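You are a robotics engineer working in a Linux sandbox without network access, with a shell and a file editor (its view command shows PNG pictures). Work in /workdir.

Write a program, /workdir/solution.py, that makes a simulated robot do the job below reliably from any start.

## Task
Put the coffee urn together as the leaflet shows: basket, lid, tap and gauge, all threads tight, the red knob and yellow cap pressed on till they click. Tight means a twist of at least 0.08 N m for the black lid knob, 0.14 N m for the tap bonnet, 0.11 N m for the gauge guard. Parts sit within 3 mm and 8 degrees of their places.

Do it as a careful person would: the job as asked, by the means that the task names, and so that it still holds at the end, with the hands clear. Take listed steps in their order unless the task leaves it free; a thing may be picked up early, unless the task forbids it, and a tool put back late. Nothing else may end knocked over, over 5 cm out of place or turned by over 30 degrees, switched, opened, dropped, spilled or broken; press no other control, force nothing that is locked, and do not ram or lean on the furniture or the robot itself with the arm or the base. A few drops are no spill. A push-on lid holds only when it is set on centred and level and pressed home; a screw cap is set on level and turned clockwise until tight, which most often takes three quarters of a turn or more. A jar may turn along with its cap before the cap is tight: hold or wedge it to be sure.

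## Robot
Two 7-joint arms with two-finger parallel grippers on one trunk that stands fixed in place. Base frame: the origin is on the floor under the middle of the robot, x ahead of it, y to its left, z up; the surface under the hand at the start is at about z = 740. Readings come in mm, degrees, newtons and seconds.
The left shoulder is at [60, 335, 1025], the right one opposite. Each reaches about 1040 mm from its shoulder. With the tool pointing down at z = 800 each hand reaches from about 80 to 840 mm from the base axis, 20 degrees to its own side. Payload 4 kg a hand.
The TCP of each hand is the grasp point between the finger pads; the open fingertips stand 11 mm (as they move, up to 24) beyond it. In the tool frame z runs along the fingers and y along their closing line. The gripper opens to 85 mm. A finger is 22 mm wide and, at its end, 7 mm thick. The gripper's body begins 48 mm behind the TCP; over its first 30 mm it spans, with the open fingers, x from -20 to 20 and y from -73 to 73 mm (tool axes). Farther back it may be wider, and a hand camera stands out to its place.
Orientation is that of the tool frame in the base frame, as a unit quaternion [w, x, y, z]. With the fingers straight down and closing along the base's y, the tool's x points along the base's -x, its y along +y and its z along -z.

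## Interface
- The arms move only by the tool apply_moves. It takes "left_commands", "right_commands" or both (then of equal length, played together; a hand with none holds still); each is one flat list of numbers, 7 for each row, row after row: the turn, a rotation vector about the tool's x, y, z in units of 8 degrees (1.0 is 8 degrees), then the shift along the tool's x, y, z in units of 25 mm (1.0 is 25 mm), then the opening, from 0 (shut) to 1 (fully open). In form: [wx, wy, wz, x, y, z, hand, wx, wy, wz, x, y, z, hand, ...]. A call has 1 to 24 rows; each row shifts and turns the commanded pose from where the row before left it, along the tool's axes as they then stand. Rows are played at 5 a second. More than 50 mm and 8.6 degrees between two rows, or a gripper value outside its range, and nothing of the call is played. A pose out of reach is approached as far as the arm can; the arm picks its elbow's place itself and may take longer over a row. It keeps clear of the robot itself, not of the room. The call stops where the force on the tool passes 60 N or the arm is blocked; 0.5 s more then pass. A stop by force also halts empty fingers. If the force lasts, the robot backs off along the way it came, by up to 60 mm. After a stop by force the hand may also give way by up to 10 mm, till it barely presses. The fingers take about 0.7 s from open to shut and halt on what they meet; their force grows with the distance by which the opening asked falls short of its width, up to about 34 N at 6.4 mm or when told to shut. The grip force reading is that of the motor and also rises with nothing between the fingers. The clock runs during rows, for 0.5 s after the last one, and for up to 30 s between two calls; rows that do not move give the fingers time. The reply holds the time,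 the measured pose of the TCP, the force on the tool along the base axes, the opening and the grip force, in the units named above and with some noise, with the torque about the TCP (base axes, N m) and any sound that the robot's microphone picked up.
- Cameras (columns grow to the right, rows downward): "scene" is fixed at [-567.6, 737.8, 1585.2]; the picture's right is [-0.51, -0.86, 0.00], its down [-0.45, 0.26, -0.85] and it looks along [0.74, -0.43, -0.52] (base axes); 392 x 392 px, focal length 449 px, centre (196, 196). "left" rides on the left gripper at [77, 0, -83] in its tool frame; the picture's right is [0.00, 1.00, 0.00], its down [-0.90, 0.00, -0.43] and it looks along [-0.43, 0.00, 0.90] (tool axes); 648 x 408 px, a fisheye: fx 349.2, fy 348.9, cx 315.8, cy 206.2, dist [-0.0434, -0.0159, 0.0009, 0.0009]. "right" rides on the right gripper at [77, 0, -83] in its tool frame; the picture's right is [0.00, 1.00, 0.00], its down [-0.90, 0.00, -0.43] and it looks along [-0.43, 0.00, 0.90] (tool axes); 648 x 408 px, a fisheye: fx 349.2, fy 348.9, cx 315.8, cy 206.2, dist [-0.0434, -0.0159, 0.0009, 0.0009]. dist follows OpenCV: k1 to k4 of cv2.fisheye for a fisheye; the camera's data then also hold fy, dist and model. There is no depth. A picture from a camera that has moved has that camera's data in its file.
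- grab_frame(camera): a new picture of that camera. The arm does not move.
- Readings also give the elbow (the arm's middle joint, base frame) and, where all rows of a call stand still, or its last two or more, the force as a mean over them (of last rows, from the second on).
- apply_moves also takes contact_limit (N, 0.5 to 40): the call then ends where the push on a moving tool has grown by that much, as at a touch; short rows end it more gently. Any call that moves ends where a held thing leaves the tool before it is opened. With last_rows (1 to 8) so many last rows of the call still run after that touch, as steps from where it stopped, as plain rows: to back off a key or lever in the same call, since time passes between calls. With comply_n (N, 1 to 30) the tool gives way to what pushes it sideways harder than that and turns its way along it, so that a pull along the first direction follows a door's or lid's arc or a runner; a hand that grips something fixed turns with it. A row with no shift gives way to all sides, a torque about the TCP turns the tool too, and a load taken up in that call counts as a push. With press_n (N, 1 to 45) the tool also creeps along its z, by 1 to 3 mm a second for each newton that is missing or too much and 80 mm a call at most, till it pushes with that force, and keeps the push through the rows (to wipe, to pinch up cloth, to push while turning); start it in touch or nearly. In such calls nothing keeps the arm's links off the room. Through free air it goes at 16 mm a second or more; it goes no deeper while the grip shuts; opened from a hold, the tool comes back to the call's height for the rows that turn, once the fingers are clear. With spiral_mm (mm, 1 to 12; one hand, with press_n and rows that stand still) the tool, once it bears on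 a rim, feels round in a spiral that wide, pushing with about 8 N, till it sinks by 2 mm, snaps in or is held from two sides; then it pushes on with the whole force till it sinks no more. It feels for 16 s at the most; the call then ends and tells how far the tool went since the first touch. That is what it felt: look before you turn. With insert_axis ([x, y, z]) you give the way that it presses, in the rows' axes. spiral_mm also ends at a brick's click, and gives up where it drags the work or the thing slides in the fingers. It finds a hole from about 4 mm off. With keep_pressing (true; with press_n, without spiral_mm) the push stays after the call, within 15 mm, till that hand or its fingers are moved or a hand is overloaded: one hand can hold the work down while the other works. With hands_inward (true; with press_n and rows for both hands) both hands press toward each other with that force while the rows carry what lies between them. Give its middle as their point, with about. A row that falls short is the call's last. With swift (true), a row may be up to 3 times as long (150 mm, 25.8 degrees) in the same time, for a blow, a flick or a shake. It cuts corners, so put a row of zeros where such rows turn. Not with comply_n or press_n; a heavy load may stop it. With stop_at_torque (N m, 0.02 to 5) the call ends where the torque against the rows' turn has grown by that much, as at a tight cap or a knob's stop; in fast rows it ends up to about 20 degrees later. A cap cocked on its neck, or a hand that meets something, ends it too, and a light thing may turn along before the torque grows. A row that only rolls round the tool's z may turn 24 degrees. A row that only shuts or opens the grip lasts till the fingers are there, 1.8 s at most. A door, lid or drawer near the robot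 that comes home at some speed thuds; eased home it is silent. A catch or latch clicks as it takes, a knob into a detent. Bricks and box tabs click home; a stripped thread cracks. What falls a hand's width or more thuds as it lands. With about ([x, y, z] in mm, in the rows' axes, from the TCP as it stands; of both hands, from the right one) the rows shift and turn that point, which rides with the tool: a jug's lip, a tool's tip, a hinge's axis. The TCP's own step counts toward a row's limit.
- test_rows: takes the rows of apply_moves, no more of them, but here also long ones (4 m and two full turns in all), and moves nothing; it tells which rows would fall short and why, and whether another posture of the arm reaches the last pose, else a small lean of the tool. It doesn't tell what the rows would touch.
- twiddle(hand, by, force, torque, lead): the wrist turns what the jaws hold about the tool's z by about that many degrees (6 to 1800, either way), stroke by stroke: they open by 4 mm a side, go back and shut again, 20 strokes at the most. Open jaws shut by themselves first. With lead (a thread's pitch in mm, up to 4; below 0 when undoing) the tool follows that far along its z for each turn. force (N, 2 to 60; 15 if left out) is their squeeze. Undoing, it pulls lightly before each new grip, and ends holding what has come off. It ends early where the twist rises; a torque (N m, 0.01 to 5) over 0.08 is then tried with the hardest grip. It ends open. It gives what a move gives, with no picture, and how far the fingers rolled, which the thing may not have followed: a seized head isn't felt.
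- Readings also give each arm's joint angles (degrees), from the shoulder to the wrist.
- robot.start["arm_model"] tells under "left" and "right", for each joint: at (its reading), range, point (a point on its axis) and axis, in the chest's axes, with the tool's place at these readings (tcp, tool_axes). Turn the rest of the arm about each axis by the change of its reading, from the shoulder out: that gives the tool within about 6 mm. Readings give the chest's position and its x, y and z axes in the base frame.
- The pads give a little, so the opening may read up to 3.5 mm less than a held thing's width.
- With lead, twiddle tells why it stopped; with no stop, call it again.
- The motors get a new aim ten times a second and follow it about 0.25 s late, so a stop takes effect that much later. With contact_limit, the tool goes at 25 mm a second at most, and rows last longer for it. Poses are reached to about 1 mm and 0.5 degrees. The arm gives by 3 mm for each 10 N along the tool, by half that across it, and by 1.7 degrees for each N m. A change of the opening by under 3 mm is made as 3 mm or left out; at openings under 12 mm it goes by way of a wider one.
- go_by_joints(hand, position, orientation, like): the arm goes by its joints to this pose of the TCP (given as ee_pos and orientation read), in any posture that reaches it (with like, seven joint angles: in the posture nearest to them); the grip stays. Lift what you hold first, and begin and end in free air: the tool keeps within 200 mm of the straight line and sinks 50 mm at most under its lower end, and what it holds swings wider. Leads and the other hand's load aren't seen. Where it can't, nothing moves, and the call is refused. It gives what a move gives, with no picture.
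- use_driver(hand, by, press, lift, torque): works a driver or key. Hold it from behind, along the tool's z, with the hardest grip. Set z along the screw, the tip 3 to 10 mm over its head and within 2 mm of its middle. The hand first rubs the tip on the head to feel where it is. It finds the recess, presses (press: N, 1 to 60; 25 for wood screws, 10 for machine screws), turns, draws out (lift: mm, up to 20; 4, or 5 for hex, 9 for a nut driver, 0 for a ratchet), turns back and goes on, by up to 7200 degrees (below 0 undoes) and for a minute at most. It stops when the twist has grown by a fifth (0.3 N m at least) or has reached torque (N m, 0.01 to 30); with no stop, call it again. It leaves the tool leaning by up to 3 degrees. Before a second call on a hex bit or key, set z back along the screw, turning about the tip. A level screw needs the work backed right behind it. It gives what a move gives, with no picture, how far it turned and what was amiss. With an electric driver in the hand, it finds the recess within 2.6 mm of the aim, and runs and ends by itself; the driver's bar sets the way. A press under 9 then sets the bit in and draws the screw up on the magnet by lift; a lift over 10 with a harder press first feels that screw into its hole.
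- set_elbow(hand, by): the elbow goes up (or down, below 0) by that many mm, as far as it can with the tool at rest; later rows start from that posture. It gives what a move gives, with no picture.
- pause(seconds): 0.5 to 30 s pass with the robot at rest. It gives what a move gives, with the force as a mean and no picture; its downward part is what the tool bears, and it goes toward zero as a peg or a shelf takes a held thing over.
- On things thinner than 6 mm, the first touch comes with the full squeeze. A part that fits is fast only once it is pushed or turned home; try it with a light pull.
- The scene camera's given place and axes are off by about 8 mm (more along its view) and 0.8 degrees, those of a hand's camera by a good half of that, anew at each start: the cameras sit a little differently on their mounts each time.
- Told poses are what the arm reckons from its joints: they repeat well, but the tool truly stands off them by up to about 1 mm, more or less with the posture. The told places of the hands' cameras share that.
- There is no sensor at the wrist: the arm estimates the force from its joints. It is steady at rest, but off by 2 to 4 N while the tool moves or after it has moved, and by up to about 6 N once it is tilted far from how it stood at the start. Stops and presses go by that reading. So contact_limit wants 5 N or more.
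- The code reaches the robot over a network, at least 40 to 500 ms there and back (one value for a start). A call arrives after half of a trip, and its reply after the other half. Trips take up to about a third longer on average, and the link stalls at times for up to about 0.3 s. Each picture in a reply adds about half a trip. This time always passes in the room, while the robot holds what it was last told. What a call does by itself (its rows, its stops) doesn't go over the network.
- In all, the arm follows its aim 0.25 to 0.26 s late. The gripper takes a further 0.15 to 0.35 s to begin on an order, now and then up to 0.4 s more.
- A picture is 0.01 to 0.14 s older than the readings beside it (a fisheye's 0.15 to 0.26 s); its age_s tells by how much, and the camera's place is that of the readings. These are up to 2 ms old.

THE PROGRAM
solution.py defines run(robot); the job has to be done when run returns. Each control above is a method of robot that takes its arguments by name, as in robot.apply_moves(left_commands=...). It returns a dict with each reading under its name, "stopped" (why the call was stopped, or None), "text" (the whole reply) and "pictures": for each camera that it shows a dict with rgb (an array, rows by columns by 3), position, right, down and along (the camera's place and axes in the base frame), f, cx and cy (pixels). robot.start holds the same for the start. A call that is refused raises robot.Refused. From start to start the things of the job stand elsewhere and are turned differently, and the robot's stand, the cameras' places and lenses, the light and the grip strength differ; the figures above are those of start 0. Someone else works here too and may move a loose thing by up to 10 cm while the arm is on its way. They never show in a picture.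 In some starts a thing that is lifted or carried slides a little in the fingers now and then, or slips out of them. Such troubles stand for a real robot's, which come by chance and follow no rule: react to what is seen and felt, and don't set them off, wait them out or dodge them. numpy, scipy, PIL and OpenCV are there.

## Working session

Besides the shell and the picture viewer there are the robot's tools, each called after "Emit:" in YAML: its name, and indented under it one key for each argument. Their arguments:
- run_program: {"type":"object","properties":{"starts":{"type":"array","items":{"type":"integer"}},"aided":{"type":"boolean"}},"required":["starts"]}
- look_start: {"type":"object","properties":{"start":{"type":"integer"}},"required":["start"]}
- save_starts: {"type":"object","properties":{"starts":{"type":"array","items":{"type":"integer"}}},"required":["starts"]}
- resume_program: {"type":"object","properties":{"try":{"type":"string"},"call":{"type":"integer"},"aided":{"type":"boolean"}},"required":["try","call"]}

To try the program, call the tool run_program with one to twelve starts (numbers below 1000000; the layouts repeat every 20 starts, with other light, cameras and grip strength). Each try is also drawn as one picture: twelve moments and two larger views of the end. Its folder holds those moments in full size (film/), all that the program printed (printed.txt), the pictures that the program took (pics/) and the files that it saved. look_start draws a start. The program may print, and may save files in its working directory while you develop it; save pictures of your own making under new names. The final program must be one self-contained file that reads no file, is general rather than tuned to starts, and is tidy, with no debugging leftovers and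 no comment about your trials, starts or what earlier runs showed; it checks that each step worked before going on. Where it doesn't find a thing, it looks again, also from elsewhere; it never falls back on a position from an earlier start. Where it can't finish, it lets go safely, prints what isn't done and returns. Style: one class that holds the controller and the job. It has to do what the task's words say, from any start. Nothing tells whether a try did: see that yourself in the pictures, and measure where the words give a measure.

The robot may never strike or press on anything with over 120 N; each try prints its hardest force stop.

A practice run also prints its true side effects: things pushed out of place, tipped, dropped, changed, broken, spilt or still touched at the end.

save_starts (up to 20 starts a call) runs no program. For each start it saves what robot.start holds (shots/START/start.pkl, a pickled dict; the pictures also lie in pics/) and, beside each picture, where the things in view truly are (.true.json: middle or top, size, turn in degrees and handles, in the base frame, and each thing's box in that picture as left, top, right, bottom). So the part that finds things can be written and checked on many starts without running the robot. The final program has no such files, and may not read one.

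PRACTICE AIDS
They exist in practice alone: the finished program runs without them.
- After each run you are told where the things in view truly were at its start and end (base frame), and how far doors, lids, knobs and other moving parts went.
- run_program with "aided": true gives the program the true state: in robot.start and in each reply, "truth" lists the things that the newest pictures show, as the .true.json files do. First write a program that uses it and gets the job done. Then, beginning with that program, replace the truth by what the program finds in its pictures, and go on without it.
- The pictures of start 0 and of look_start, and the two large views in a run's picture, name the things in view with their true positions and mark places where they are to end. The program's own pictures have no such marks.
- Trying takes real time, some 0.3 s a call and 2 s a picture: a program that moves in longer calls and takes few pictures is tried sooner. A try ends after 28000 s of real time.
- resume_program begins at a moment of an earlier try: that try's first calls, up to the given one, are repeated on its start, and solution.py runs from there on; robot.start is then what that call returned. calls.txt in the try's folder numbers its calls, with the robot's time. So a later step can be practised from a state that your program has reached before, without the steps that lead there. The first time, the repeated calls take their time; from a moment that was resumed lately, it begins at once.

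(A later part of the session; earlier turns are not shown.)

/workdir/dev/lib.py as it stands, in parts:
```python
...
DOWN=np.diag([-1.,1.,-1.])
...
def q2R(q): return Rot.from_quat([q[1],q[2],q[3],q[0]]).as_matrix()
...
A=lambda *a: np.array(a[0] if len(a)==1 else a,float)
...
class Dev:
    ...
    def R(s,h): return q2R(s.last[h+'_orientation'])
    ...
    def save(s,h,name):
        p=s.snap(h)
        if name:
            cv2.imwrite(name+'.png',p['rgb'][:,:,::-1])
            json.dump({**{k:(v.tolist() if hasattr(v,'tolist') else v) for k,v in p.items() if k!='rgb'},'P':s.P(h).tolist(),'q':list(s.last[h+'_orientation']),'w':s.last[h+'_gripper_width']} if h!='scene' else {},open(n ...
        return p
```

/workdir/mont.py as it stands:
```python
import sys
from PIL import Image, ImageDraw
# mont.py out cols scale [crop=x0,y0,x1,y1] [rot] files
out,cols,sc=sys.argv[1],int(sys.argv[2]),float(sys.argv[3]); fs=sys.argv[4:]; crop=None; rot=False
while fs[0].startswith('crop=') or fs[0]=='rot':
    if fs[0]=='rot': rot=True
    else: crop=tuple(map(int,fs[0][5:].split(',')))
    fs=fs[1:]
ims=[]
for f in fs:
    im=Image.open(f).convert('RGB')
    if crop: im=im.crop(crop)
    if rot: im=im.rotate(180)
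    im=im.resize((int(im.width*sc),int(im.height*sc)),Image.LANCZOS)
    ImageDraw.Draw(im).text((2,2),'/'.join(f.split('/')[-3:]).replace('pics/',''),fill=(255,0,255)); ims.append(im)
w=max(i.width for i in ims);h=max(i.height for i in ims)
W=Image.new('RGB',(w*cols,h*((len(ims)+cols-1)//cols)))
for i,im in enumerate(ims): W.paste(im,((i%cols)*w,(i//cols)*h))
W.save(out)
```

Emit:
run_program:
  starts: [1]

```text
start 1: the program ran to its end; ended at 140 s after 86 calls; force stops 0; side effects: none; picture: runs/005_start1/film.png
truly, at the start (base frame, mm): coffee urn body middle [567.0, -45.0, 847.0], turned -100.0 degrees; pump tube middle [655.0, 190.0, 827.0], turned -89.0 degrees; wide basket spring middle [525.0, -241.0, 756.0], turned -90.0 degrees; coffee basket middle [475.0, 211.0, 769.0], turned -89.0 degrees; mesh filter middle [467.0, 355.0, 756.0], turned -89.0 degrees; water spreader middle [615.0, -276.0, 753.0], turned -90.0 degrees; urn lid middle [650.0, 322.0, 766.0], turned -13.0 degrees; seat cup middle [415.0, -241.0, 754.0], turned -90.0 degrees; tap stem middle [415.0, -306.0, 776.0], turned -90.0 degrees; narrow tap spring middle [459.0, -526.0, 750.0], turned -123.0 degrees; gauge seal middle [439.0, -398.0, 749.0], turned -156.0 degrees; gauge tube middle [640.0, -381.0, 807.0], turned -90.0 degrees; black lid knob middle [556.0, -458.0, 759.0], turned 20.0 degrees; tap bonnet middle [490.0, -301.0, 756.0], turned -90.0 degrees; red tap knob middle [485.0, -366.0, 760.0], turned -90.0 degrees; gauge guard middle [613.0, -437.0, 810.0], turned -172.0 degrees
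truly, at the end (base frame, mm): coffee urn body middle [567.0, -45.0, 847.0], turned -100.0 degrees; pump tube middle [655.0, 190.0, 827.0], turned -89.0 degrees; wide basket spring middle [525.0, -241.0, 756.0], turned -90.0 degrees; coffee basket middle [475.0, 211.0, 769.0], turned -89.0 degrees; mesh filter middle [467.0, 355.0, 756.0], turned -89.0 degrees; water spreader middle [615.0, -276.0, 753.0], turned -90.0 degrees; urn lid middle [650.0, 322.0, 766.0], turned -13.0 degrees; seat cup middle [415.0, -241.0, 754.0], turned -90.0 degrees; tap stem middle [415.0, -306.0, 776.0], turned -90.0 degrees; gauge seal middle [439.0, -398.0, 749.0], turned -156.0 degrees; gauge tube middle [640.0, -381.0, 807.0], turned -90.0 degrees; black lid knob middle [556.0, -458.0, 759.0], turned 20.0 degrees; tap bonnet middle [490.0, -301.0, 756.0], turned -90.0 degrees; red tap knob middle [485.0, -366.0, 760.0], turned -90.0 degrees; gauge guard middle [613.0, -437.0, 810.0], turned -172.0 degrees; gauge cap middle [522.0, -531.0, 750.0], turned 8.0 degrees
 w 42.7 ff 0.2 stop None 
 t=67.5 left [516.9 329.5 879.4] rv [ 0.   -0.11 -0.34] F [-2.7  0.9 -0.3] T [-0.16 -0.46 -0.11] w 21.7 ff 0.0 stop None 
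 t=69.8 left [466.7 370.1 878.9] rv [0.11 0.   0.23] F [-2.3 -0.2 -1.4] T [-0.09 -0.58 -0.02] w 0.0 ff 28.1 stop None 
 t=72.2 left [467.3 329.5 958.8] rv [-0.11  0.   -0.23] F [-0.6 -0.2  1.8] T [-0.08 -0.22 -0.14] w 85.0 ff 0.1 stop None 
 t=76.0 left [466.4 330.7 868.9] rv [ -0.12 -29.91   0.  ] F [-1.7  2.3 -0.3] T [-0.16 -0.41 -0.3 ] w 85.0 ff 0.2 stop None 
 t=83.8 right [425.3 -25.2 899.3] rv [-0.23  0.11 -9.87] F [0.7 0.5 1.5] T [-0.26  0.11 -0.02] w 25.5 ff 0.0 stop None 
 t=85.3 right [424.7 -25.9 899.3] rv [  0.     0.23 -17.02] F [-0.4  1.3  1.4] T [-0.23 -0.13  0.18] w 25.5 ff 0.1 stop None 
 t=87.9 right [425.1 -25.2 900. ] rv [ 0.    0.   24.96] F [-0.6 -0.4  0.6] T [ 0.11 -0.12  0.03] w 25.5 ff 0.1 stop None 
 t=90.4 right [425.  -25.  860.1] rv [ 0.   -0.46 -9.87] F [-0.7 -1.1  1.6] T [ 0.15 -0.1   0.13] w 25.5 ff 0.1 stop None 
tap4 t=96.6 right [439.2 -68.1 878.8] rv [ 38.07 -45.78  73.18] F [0.6 0.6 0.4] T [-0.13  0.    0.32] w 85.0 ff 0.1 stop None 
tap5 t=106.6 left [461.6  82.1 913.4] rv [-28.62 -35.84 -65.58] F [-1.6  3.6 -0.2] T [-0.42 -0.27 -0.12] w 85.0 ff 0.1 stop stopped in row 12 (left hand): the arm was blocked (upper arm on something outside); the commanded pose is now the measured one 
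 t=111.8 left [480.3  60.3 899.8] rv [  0.24   0.12 -55.03] F [-0.5  1.5 -1.5] T [-0.35 -0.37  0.01] w 25.9 ff 0.1 stop None 
 t=116.3 left [ 599.8  -50.4 1028.8] rv [ 0.23 -0.11 -0.23] F [-2.3  1.   0.1] T [-0.24 -0.24 -0.19] w 85.0 ff 0.1 stop None 
 t=117.7 left [ 609.1  -49.2 1024.4] rv [ 0.   -0.11 -0.11] F [-3.3  0.2  0.1] T [-0.36 -0.75 -0.09] w 85.0 ff 0.0 stop None 
grip0 t=126.8 left [ 456.1  113.4 1155.2] rv [-32.56 -32.56 -52.31] F [-0.6  3.7 -2. ] T [-0.73 -0.45 -0.17] w 85.0 ff 0.0 stop stopped in row 11 (left hand): the arm was blocked; the commanded pose is now the measured one 
 t=130.4 right [ 450.   -59.  1098.8] rv [-0.11 -0.34 -0.23] F [-2.8  0.5  0.6] T [-0.16 -0.52 -0.06] w 25.9 ff 0.0 stop None 
 t=134.3 right [ 450.2  -59.5 1099.3] rv [ 0.25  0.13 90.  ] F [ 1.4 -0.1  2.5] T [-0.12  0.17 -0.17] w 25.9 ff 0.0 stop None 
 t=137.2 right [ 449.9  -59.6 1099.5] rv [ 0.25  0.   90.  ] F [ 0.8 -0.8  2. ] T [-0.03  0.18 -0.04] w 85.0 ff 0.0 stop None 
 t=140.2 right [ 449.7  -59.7 1099.3] rv [ 0.13  0.   90.  ] F [-0.6  1.   0.8] T [-0.11 -0.06 -0.13] w 0.0 ff 28.5 stop None 
END
```

```bash
cd /workdir; cd runs/005_start1; cut -c1-110 printed.txt; python3 ../../mont.py ../../tmp/a.png 3 1 rot tap?.png urn?.png;  python3 ../../mont.py ../../tmp/b.png 3 1 rot grip?.png cal_right6.png
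```

```text
 t=4.2 right [ 600.5 -290.5  899.8] rv [ 0.   -0.11 -0.11] F [-0.2  0.6 -0.2] T [-0.03 -0.08  0.13] w 85.0 ff 
 t=7.0 right [ 600.  -290.1  899.7] rv [ 0.35 -0.24 48.93] F [ 0.2 -0.2  2.6] T [-0.09  0.02  0.09] w 85.0 ff 
 t=8.0 right [ 598.9 -290.7  899.8] rv [ 0.24 -0.12 49.39] F [-0.8  0.2  1.6] T [-0.01 -0.12  0.07] w 85.0 ff 
 t=13.1 right [ 601.  -289.9  899.9] rv [ -0.13  -0.13 -90.  ] F [-0.2 -0.8 -1.2] T [-0.05 -0.08 -0.05] w 85.0
 t=24.5 right [ 529.1 -290.3  898.9] rv [-0.11  0.    0.11] F [0.7 2.2 0.6] T [-0.25  0.06 -0.02] w 42.3 ff 0.
 t=27.1 right [ 649.7 -290.4  919.8] rv [-0.11  0.    0.11] F [-1.5  0.9  1.5] T [-0.29 -0.26 -0.03] w 21.3 ff
 t=29.4 right [ 600.4 -339.4  919.4] rv [ 0.   -0.11 -0.34] F [0.8 0.1 1.6] T [0.01 0.12 0.11] w 0.0 ff 26.6 s
 t=31.8 right [ 599.5 -289.8  999.7] rv [0.   0.   0.11] F [0.1 2.  0.8] T [-0.23 -0.1  -0.06] w 85.0 ff 0.0 s
 t=34.8 right [ 600.1 -290.   909.4] rv [ -0.12 -30.02   0.  ] F [0.8 1.  0.5] T [-0.05  0.2   0.02] w 85.0 ff
 t=41.9 left [467.1 330.8 859.4] rv [0. 0. 0.] F [-3.5  0.  -0.4] T [-0.09 -0.7   0.18] w 85.0 ff 0.1 stop Non
 t=45.8 left [467.7 329.9 859.7] rv [ 0.13  0.13 89.84] F [-1.5  0.2 -1. ] T [-0.27 -0.34 -0.1 ] w 85.0 ff 0.0
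 t=49.6 left [466.7 330.2 858.5] rv [   0.18   -0.18 -179.66] F [-2.3  1.3 -0.1] T [-0.39 -0.53  0.01] w 85.0 
 t=53.5 left [466.7 330.2 858.8] rv [  0.13  -0.13 -90.16] F [-1.1  1.5 -2.6] T [-0.43 -0.31 -0.02] w 85.0 ff 
 t=64.9 left [396.9 330.2 859.1] rv [-0.11  0.23  0.23] F [-3.4  1.4 -1.2] T [-0.26 -0.65  0.02] w 42.7 ff 0.2
 t=67.5 left [516.9 329.5 879.4] rv [ 0.   -0.11 -0.34] F [-2.7  0.9 -0.3] T [-0.16 -0.46 -0.11] w 21.7 ff 0.0
 t=69.8 left [466.7 370.1 878.9] rv [0.11 0.   0.23] F [-2.3 -0.2 -1.4] T [-0.09 -0.58 -0.02] w 0.0 ff 28.1 st
 t=72.2 left [467.3 329.5 958.8] rv [-0.11  0.   -0.23] F [-0.6 -0.2  1.8] T [-0.08 -0.22 -0.14] w 85.0 ff 0.1
 t=76.0 left [466.4 330.7 868.9] rv [ -0.12 -29.91   0.  ] F [-1.7  2.3 -0.3] T [-0.16 -0.41 -0.3 ] w 85.0 ff 
 t=83.8 right [425.3 -25.2 899.3] rv [-0.23  0.11 -9.87] F [0.7 0.5 1.5] T [-0.26  0.11 -0.02] w 25.5 ff 0.0 s
 t=85.3 right [424.7 -25.9 899.3] rv [  0.     0.23 -17.02] F [-0.4  1.3  1.4] T [-0.23 -0.13  0.18] w 25.5 ff
 t=87.9 right [425.1 -25.2 900. ] rv [ 0.    0.   24.96] F [-0.6 -0.4  0.6] T [ 0.11 -0.12  0.03] w 25.5 ff 0.
 t=90.4 right [425.  -25.  860.1] rv [ 0.   -0.46 -9.87] F [-0.7 -1.1  1.6] T [ 0.15 -0.1   0.13] w 25.5 ff 0.
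tap4 t=96.6 right [439.2 -68.1 878.8] rv [ 38.07 -45.78  73.18] F [0.6 0.6 0.4] T [-0.13  0.    0.32] w 85.0 f
tap5 t=106.6 left [461.6  82.1 913.4] rv [-28.62 -35.84 -65.58] F [-1.6  3.6 -0.2] T [-0.42 -0.27 -0.12] w 85.
 t=111.8 left [480.3  60.3 899.8] rv [  0.24   0.12 -55.03] F [-0.5  1.5 -1.5] T [-0.35 -0.37  0.01] w 25.9 ff
 t=116.3 left [ 599.8  -50.4 1028.8] rv [ 0.23 -0.11 -0.23] F [-2.3  1.   0.1] T [-0.24 -0.24 -0.19] w 85.0 ff
 t=117.7 left [ 609.1  -49.2 1024.4] rv [ 0.   -0.11 -0.11] F [-3.3  0.2  0.1] T [-0.36 -0.75 -0.09] w 85.0 ff
grip0 t=126.8 left [ 456.1  113.4 1155.2] rv [-32.56 -32.56 -52.31] F [-0.6  3.7 -2. ] T [-0.73 -0.45 -0.17] w
 t=130.4 right [ 450.   -59.  1098.8] rv [-0.11 -0.34 -0.23] F [-2.8  0.5  0.6] T [-0.16 -0.52 -0.06] w 25.9 f
 t=134.3 right [ 450.2  -59.5 1099.3] rv [ 0.25  0.13 90.  ] F [ 1.4 -0.1  2.5] T [-0.12  0.17 -0.17] w 25.9 f
 t=137.2 right [ 449.9  -59.6 1099.5] rv [ 0.25  0.   90.  ] F [ 0.8 -0.8  2. ] T [-0.03  0.18 -0.04] w 85.0 f
 t=140.2 right [ 449.7  -59.7 1099.3] rv [ 0.13  0.   90.  ] F [-0.6  1.   0.8] T [-0.11 -0.06 -0.13] w 0.0 ff
END
```

View /workdir/tmp/a.png

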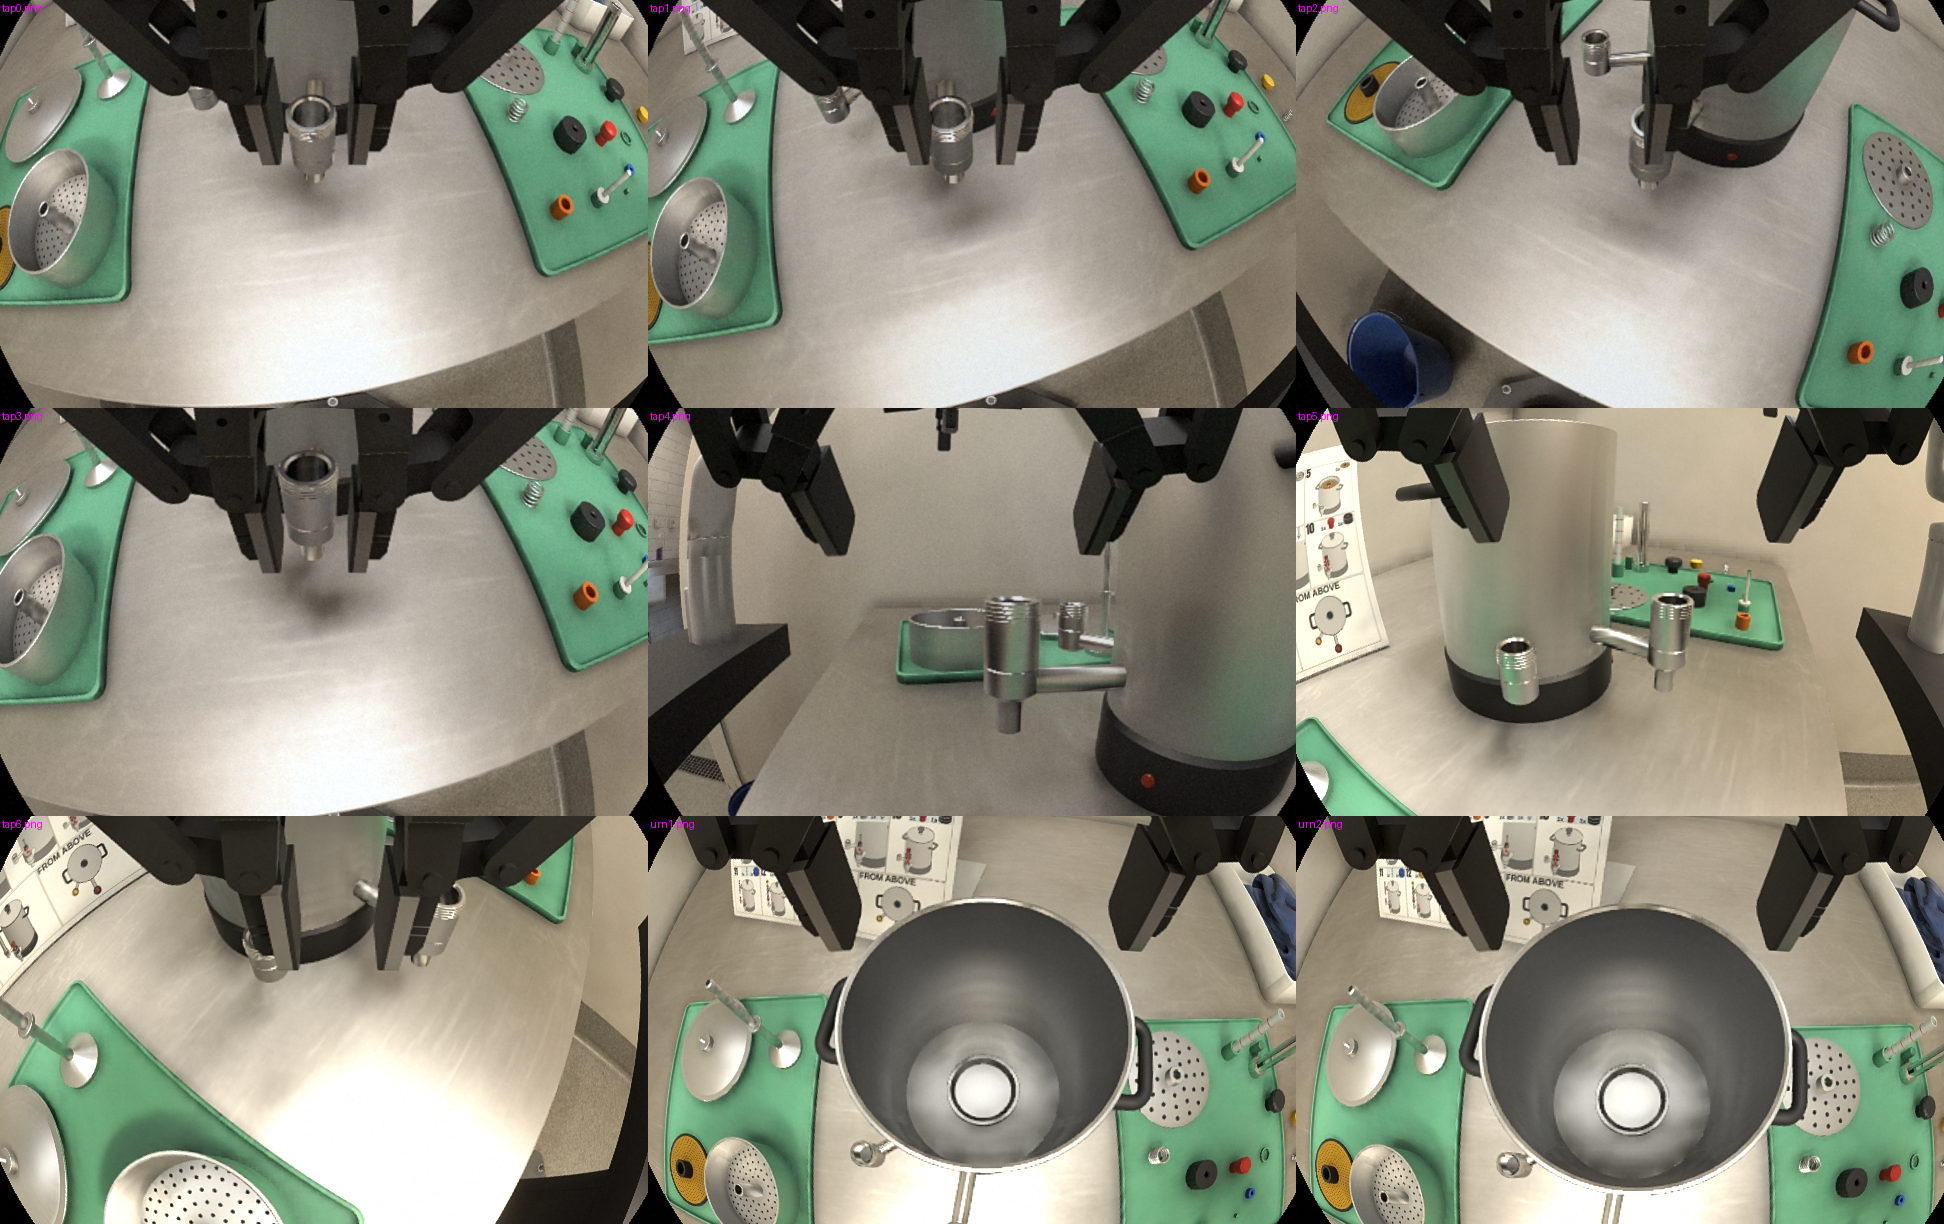

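View /workdir/tmp/b.png

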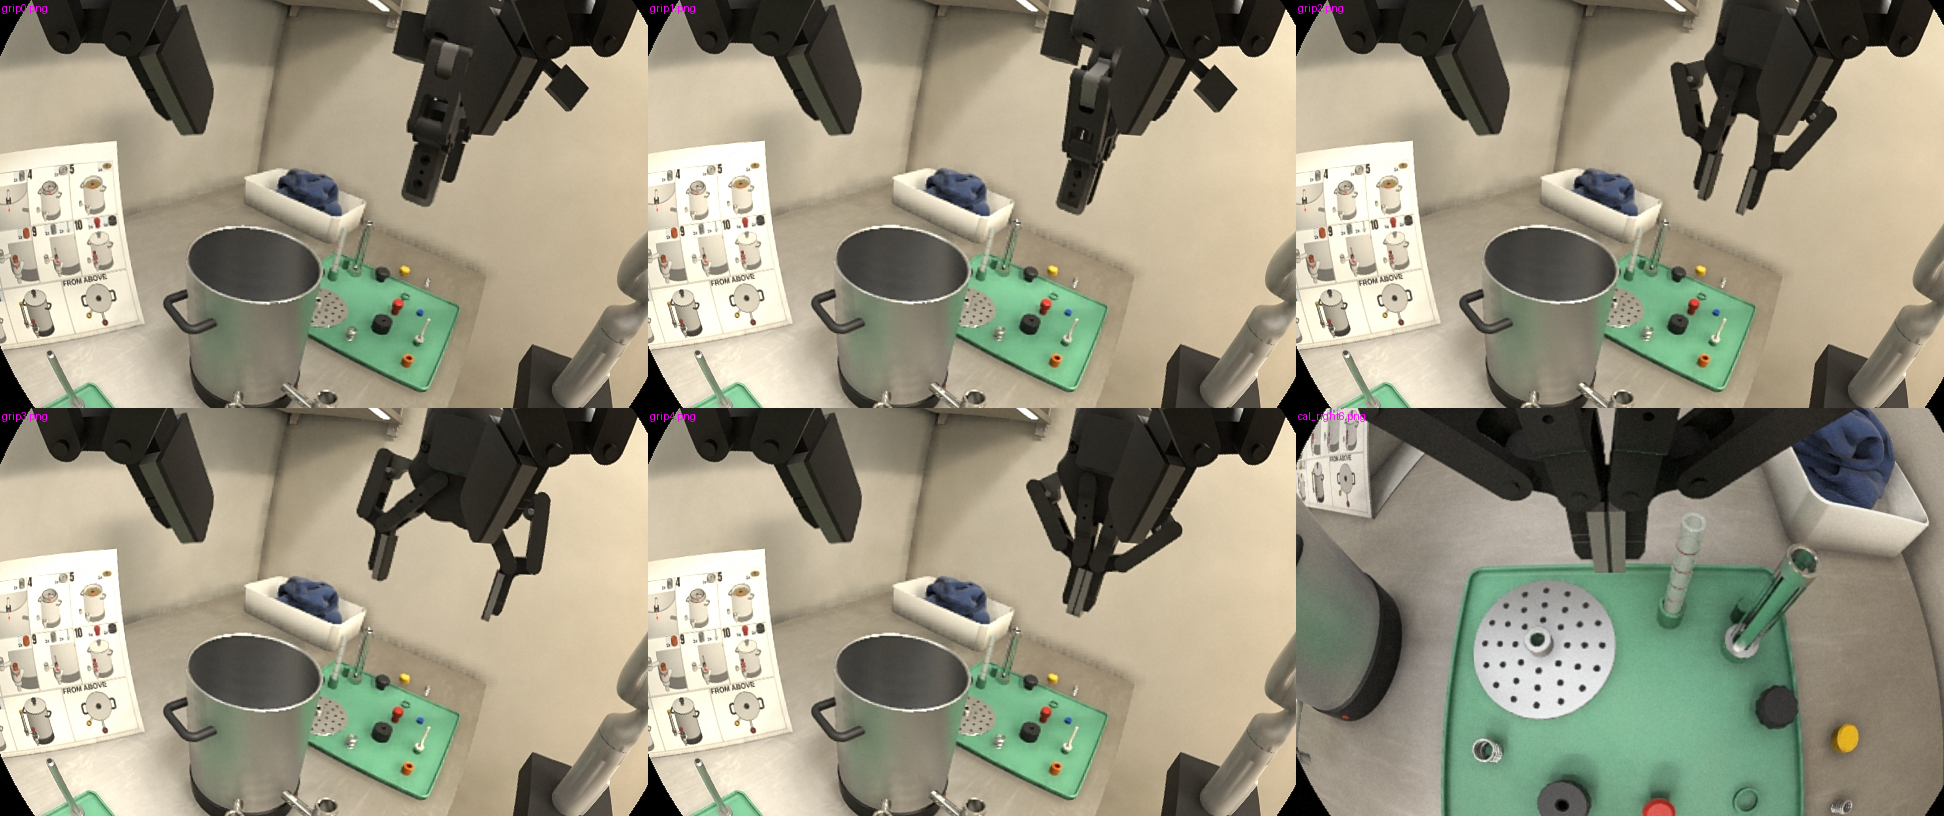

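View /workdir/runs/005_start1/film.png

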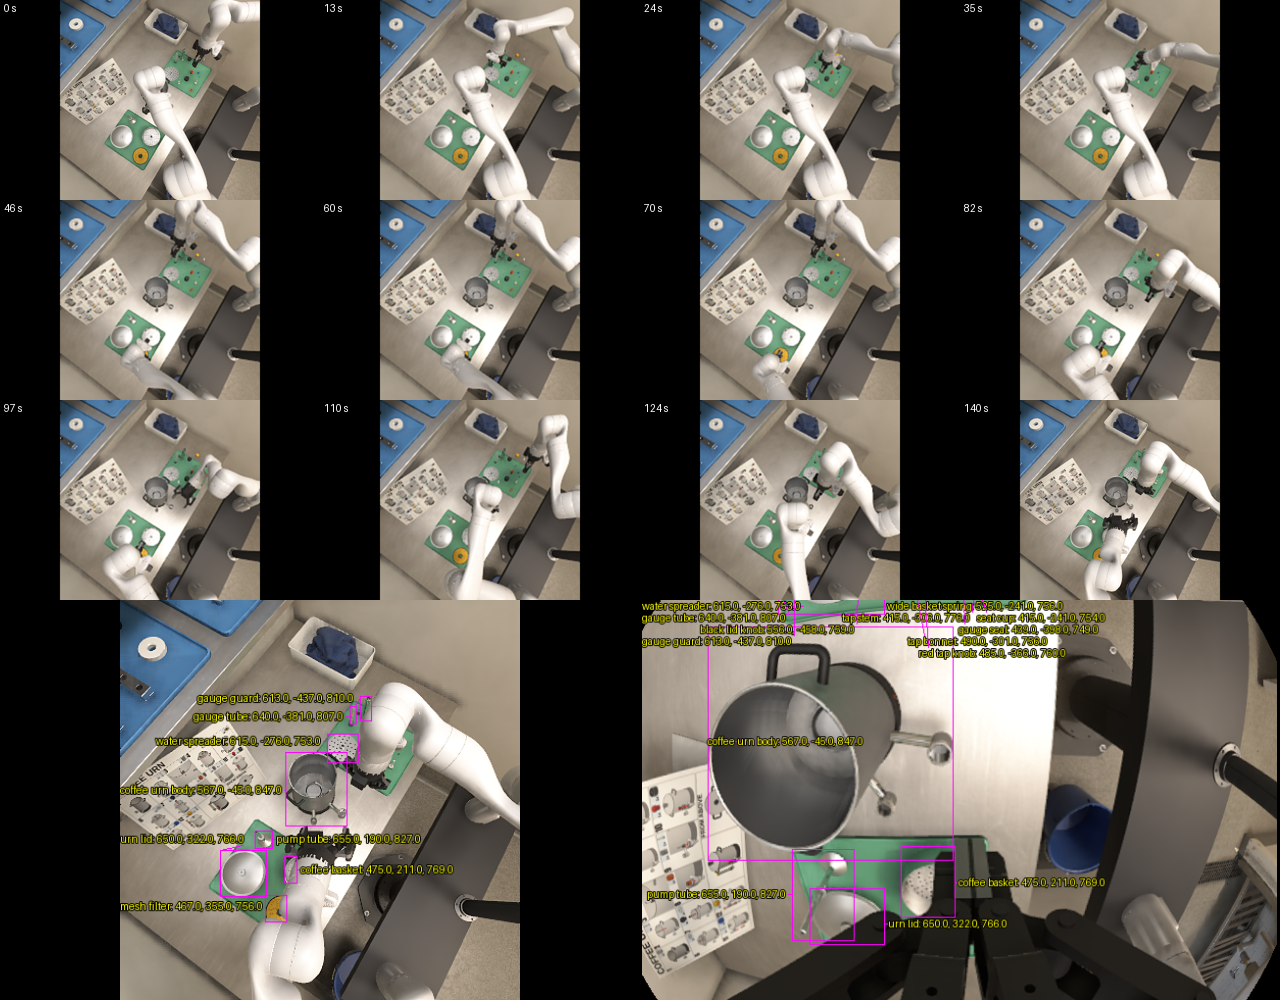

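```bash
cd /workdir
python3 - <<'E'
import pickle,sys,numpy as np
sys.path.insert(0,'dev'); from lib import *
for s in range(0,20,2):
    d=pickle.load(open(f'shots/{s}/start.pkl','rb'))
    for h in('left','right'):
        p=d['pictures'][h]; R=A(d['arm_model'][h]['tool_axes']).T; R=q2R(d[h+'_orientation'])
        C=np.c_[p['right'],p['down'],p['along']]
        print(s,h,R.T@(p['position']-d[h+'_ee_pos']),Rot.from_matrix(R.T@C@(np.array([[0,1,0],[-.9019,0,-.432],[-.432,0,.9019]]))).as_rotvec(degrees=True),p['f'],p['fy'],p['cx'],p['cy'],p['dist']*100,d[h+'_joint angles'],d[h+'_ee_pos'])
d=pickle.load(open(f'shots/1/start.pkl','rb'))
import json
for h in('left','right'):
  for i in range(9):
    p=json.load(open(f'runs/005_start1/cal_{h}{i}.json')); R=q2R(p['q']);C=np.c_[p['right'],p['down'],p['along']]
    print(h,R.T@(A(p['position'])-p['P']),Rot.from_matrix(R.T@C@(np.array([[0,1,0],[-.9019,0,-.432],[-.432,0,.9019]]))).as_rotvec(degrees=True))
E
```

```text
0 left [ 76.9   -0.05 -82.4 ] [-0.01 -0.   -0.01] 349.2 348.9 315.8 206.2 [-4.34 -1.59  0.09  0.09] [-0.5, 17.8, -35.4, 85.4, 10.3, 80.1, 144.6] [433.6, 153.1, 1064.5]
0 right [ 76.54   0.1  -82.35] [-0.03  0.09 -0.12] 349.2 348.9 315.8 206.2 [-4.34 -1.59  0.09  0.09] [-17.5, 18.0, -55.7, 81.1, 14.8, 88.5, 142.8] [423.6, -179.9, 1110.8]
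2 left [ 76.7    0.25 -82.5 ] [0.04 0.12 0.09] 349.2 348.9 315.8 206.2 [-4.34 -1.59  0.09  0.09] [3.3, 16.2, -29.9, 81.3, 8.0, 84.6, 147.0] [433.1, 153.7, 1091.7]
2 right [ 76.8   -0.24 -82.7 ] [0.14 0.18 0.08] 349.2 348.9 315.8 206.2 [-4.34 -1.59  0.09  0.09] [-31.8, 21.9, -75.5, 82.2, 20.9, 91.7, 138.0] [412.8, -201.8, 1120.6]
4 left [ 77.     0.05 -82.4 ] [-0.01  0.14 -0.06] 349.2 348.9 315.8 206.2 [-4.34 -1.59  0.09  0.09] [5.9, 22.2, -33.7, 84.9, 12.5, 76.6, 139.5] [444.5, 117.1, 1034.6]
4 right [ 77.14   0.15 -82.55] [ 0.07  0.15 -0.12] 349.2 348.9 315.8 206.2 [-4.34 -1.59  0.09  0.09] [-35.9, 33.1, -72.6, 90.0, 32.0, 80.6, 140.5] [473.4, -267.9, 1023.0]
6 left [ 77.1   -0.06 -82.4 ] [ 0.02 -0.04  0.08] 349.2 348.9 315.8 206.2 [-4.34 -1.59  0.09  0.09] [18.7, 23.2, -20.5, 78.3, 8.0, 79.8, 140.7] [453.0, 82.1, 1048.8]
6 right [ 76.6   -0.16 -82.3 ] [ 0.01 -0.03 -0.05] 349.2 348.9 315.8 206.2 [-4.34 -1.59  0.09  0.09] [43.0, 14.9, 66.3, 95.7, -13.8, 78.5, -154.6] [430.5, -385.3, 1056.5]
8 left [ 76.7   0.1 -82.4] [-0.06  0.07 -0.  ] 349.2 348.9 315.8 206.2 [-4.34 -1.59  0.09  0.09] [17.6, 21.9, -21.8, 72.9, 8.0, 86.6, 141.6] [451.2, 88.7, 1089.0]
8 right [ 76.73   0.22 -82.59] [ 0.    0.04 -0.04] 349.2 348.9 315.8 206.2 [-4.34 -1.59  0.09  0.09] [122.0, -26.5, 77.4, 92.6, 25.6, 93.3, 135.3] [383.9, -253.6, 1115.3]
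10 left [ 77.    -0.23 -82.5 ] [ 0.07  0.13 -0.03] 349.2 348.9 315.8 206.2 [-4.34 -1.59  0.09  0.09] [6.8, 20.6, -30.3, 85.2, 10.5, 77.1, 142.1] [442.6, 126.4, 1041.1]
10 right [ 76.74   0.05 -82.55] [0.02 0.11 0.05] 349.2 348.9 315.8 206.2 [-4.34 -1.59  0.09  0.09] [39.0, 29.5, 68.7, 88.2, -27.7, 81.2, -148.5] [500.0, -360.1, 1027.9]
12 left [ 76.94   0.05 -82.35] [0.01 0.13 0.03] 349.2 348.9 315.8 206.2 [-4.34 -1.59  0.09  0.09] [-11.8, 32.3, -50.6, 79.5, 24.9, 79.6, 141.1] [512.3, 183.5, 1020.3]
12 right [ 76.94  -0.4  -82.45] [-0.02  0.15 -0.02] 349.2 348.9 315.8 206.2 [-4.34 -1.59  0.09  0.09] [-23.0, 17.4, -59.9, 83.3, 15.0, 87.8, 143.7] [417.1, -193.4, 1108.5]
14 left [ 76.7  -0.1 -81.9] [ 0.04  0.13 -0.01] 349.2 348.9 315.8 206.2 [-4.34 -1.59  0.09  0.09] [17.3, 22.3, -23.5, 68.6, 8.7, 90.8, 140.9] [451.5, 85.7, 1110.9]
14 right [ 76.6   0.2 -82.5] [0.04 0.11 0.03] 349.2 348.9 315.8 206.2 [-4.34 -1.59  0.09  0.09] [-44.5, 29.9, -80.9, 83.4, 29.5, 91.3, 145.7] [454.3, -298.5, 1093.4]
16 left [ 76.8    0.05 -82.5 ] [-0.04  0.13  0.08] 349.2 348.9 315.8 206.2 [-4.34 -1.59  0.09  0.09] [14.3, 23.2, -25.8, 80.4, 10.1, 78.6, 139.7] [450.6, 91.2, 1042.2]
16 right [ 76.74   0.15 -82.55] [-0.04  0.16  0.03] 349.2 348.9 315.8 206.2 [-4.34 -1.59  0.09  0.09] [-46.0, 23.0, -88.8, 86.8, 23.1, 92.4, 138.2] [393.0, -239.1, 1121.4]
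18 left [ 76.77  -0.05 -82.71] [0.02 0.06 0.03] 349.2 348.9 315.8 206.2 [-4.34 -1.59  0.09  0.09] [16.6, 20.5, -21.6, 71.1, 7.6, 89.5, 143.0] [449.3, 99.8, 1109.5]
18 right [ 76.84  -0.15 -82.65] [-0.03  0.15  0.04] 349.2 348.9 315.8 206.2 [-4.34 -1.59  0.09  0.09] [-41.0, 18.4, -78.3, 85.3, 18.0, 90.7, 143.6] [398.8, -228.9, 1122.8]
left [ 77.   -0.2 -82.2] [-0.03  0.11 -0.06]
left [ 77.     0.31 -82.3 ] [0.05 0.06 0.06]
left [ 76.77   0.03 -82.75] [0.04 0.12 0.07]
left [ 76.6    0.12 -82.5 ] [0.05 0.12 0.07]
left [ 76.83   0.04 -82.59] [ 0.03  0.09 -0.02]
left [ 76.74   0.24 -82.35] [-0.05  0.07 -0.08]
left [ 76.8    0.07 -82.4 ] [ 0.02  0.06 -0.02]
left [ 77.1    0.13 -82.3 ] [-0.02  0.12 -0.07]
left [ 77.03   0.28 -82.49] [-0.02  0.09 -0.  ]
right [ 76.84   0.25 -82.55] [-0.06  0.14 -0.04]
right [ 76.62   0.08 -82.97] [0.05 0.2  0.02]
right [ 76.42  -0.33 -82.47] [-0.02  0.12 -0.04]
right [ 77.07   0.   -82.52] [ 0.03  0.11 -0.05]
right [ 76.5    0.39 -82.5 ] [-0.    0.15 -0.05]
right [ 76.6    0.19 -82.6 ] [ 0.01  0.14 -0.06]
right [ 76.64   0.24 -82.85] [ 0.    0.13 -0.03]
right [ 76.6    0.15 -82.5 ] [-0.02  0.07 -0.  ]
right [ 76.92   0.18 -82.55] [-0.07  0.15  0.01]
```

```bash
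cd /workdir/runs/005_start1; python3 - <<'E'
from PIL import Image
L=[('tap0',(270,80,350,190)),('tap3',(265,35,350,160)),('tap4',(320,180,490,335)),('tap5',(195,175,410,305)),('urn2',(190,230,390,370))]
ims=[Image.open(n+'.png').rotate(180).crop(c) for n,c in L]
ims=[i.resize((i.width*4,i.height*4),Image.BICUBIC) for i in ims]
W=Image.new('RGB',(1700,1200))
for i,p in zip(ims,[(0,0),(330,0),(700,0),(0,630),(880,630)]): W.paste(i,p)
W.save('../../tmp/a.png')
E
```

```text
(no output)
```

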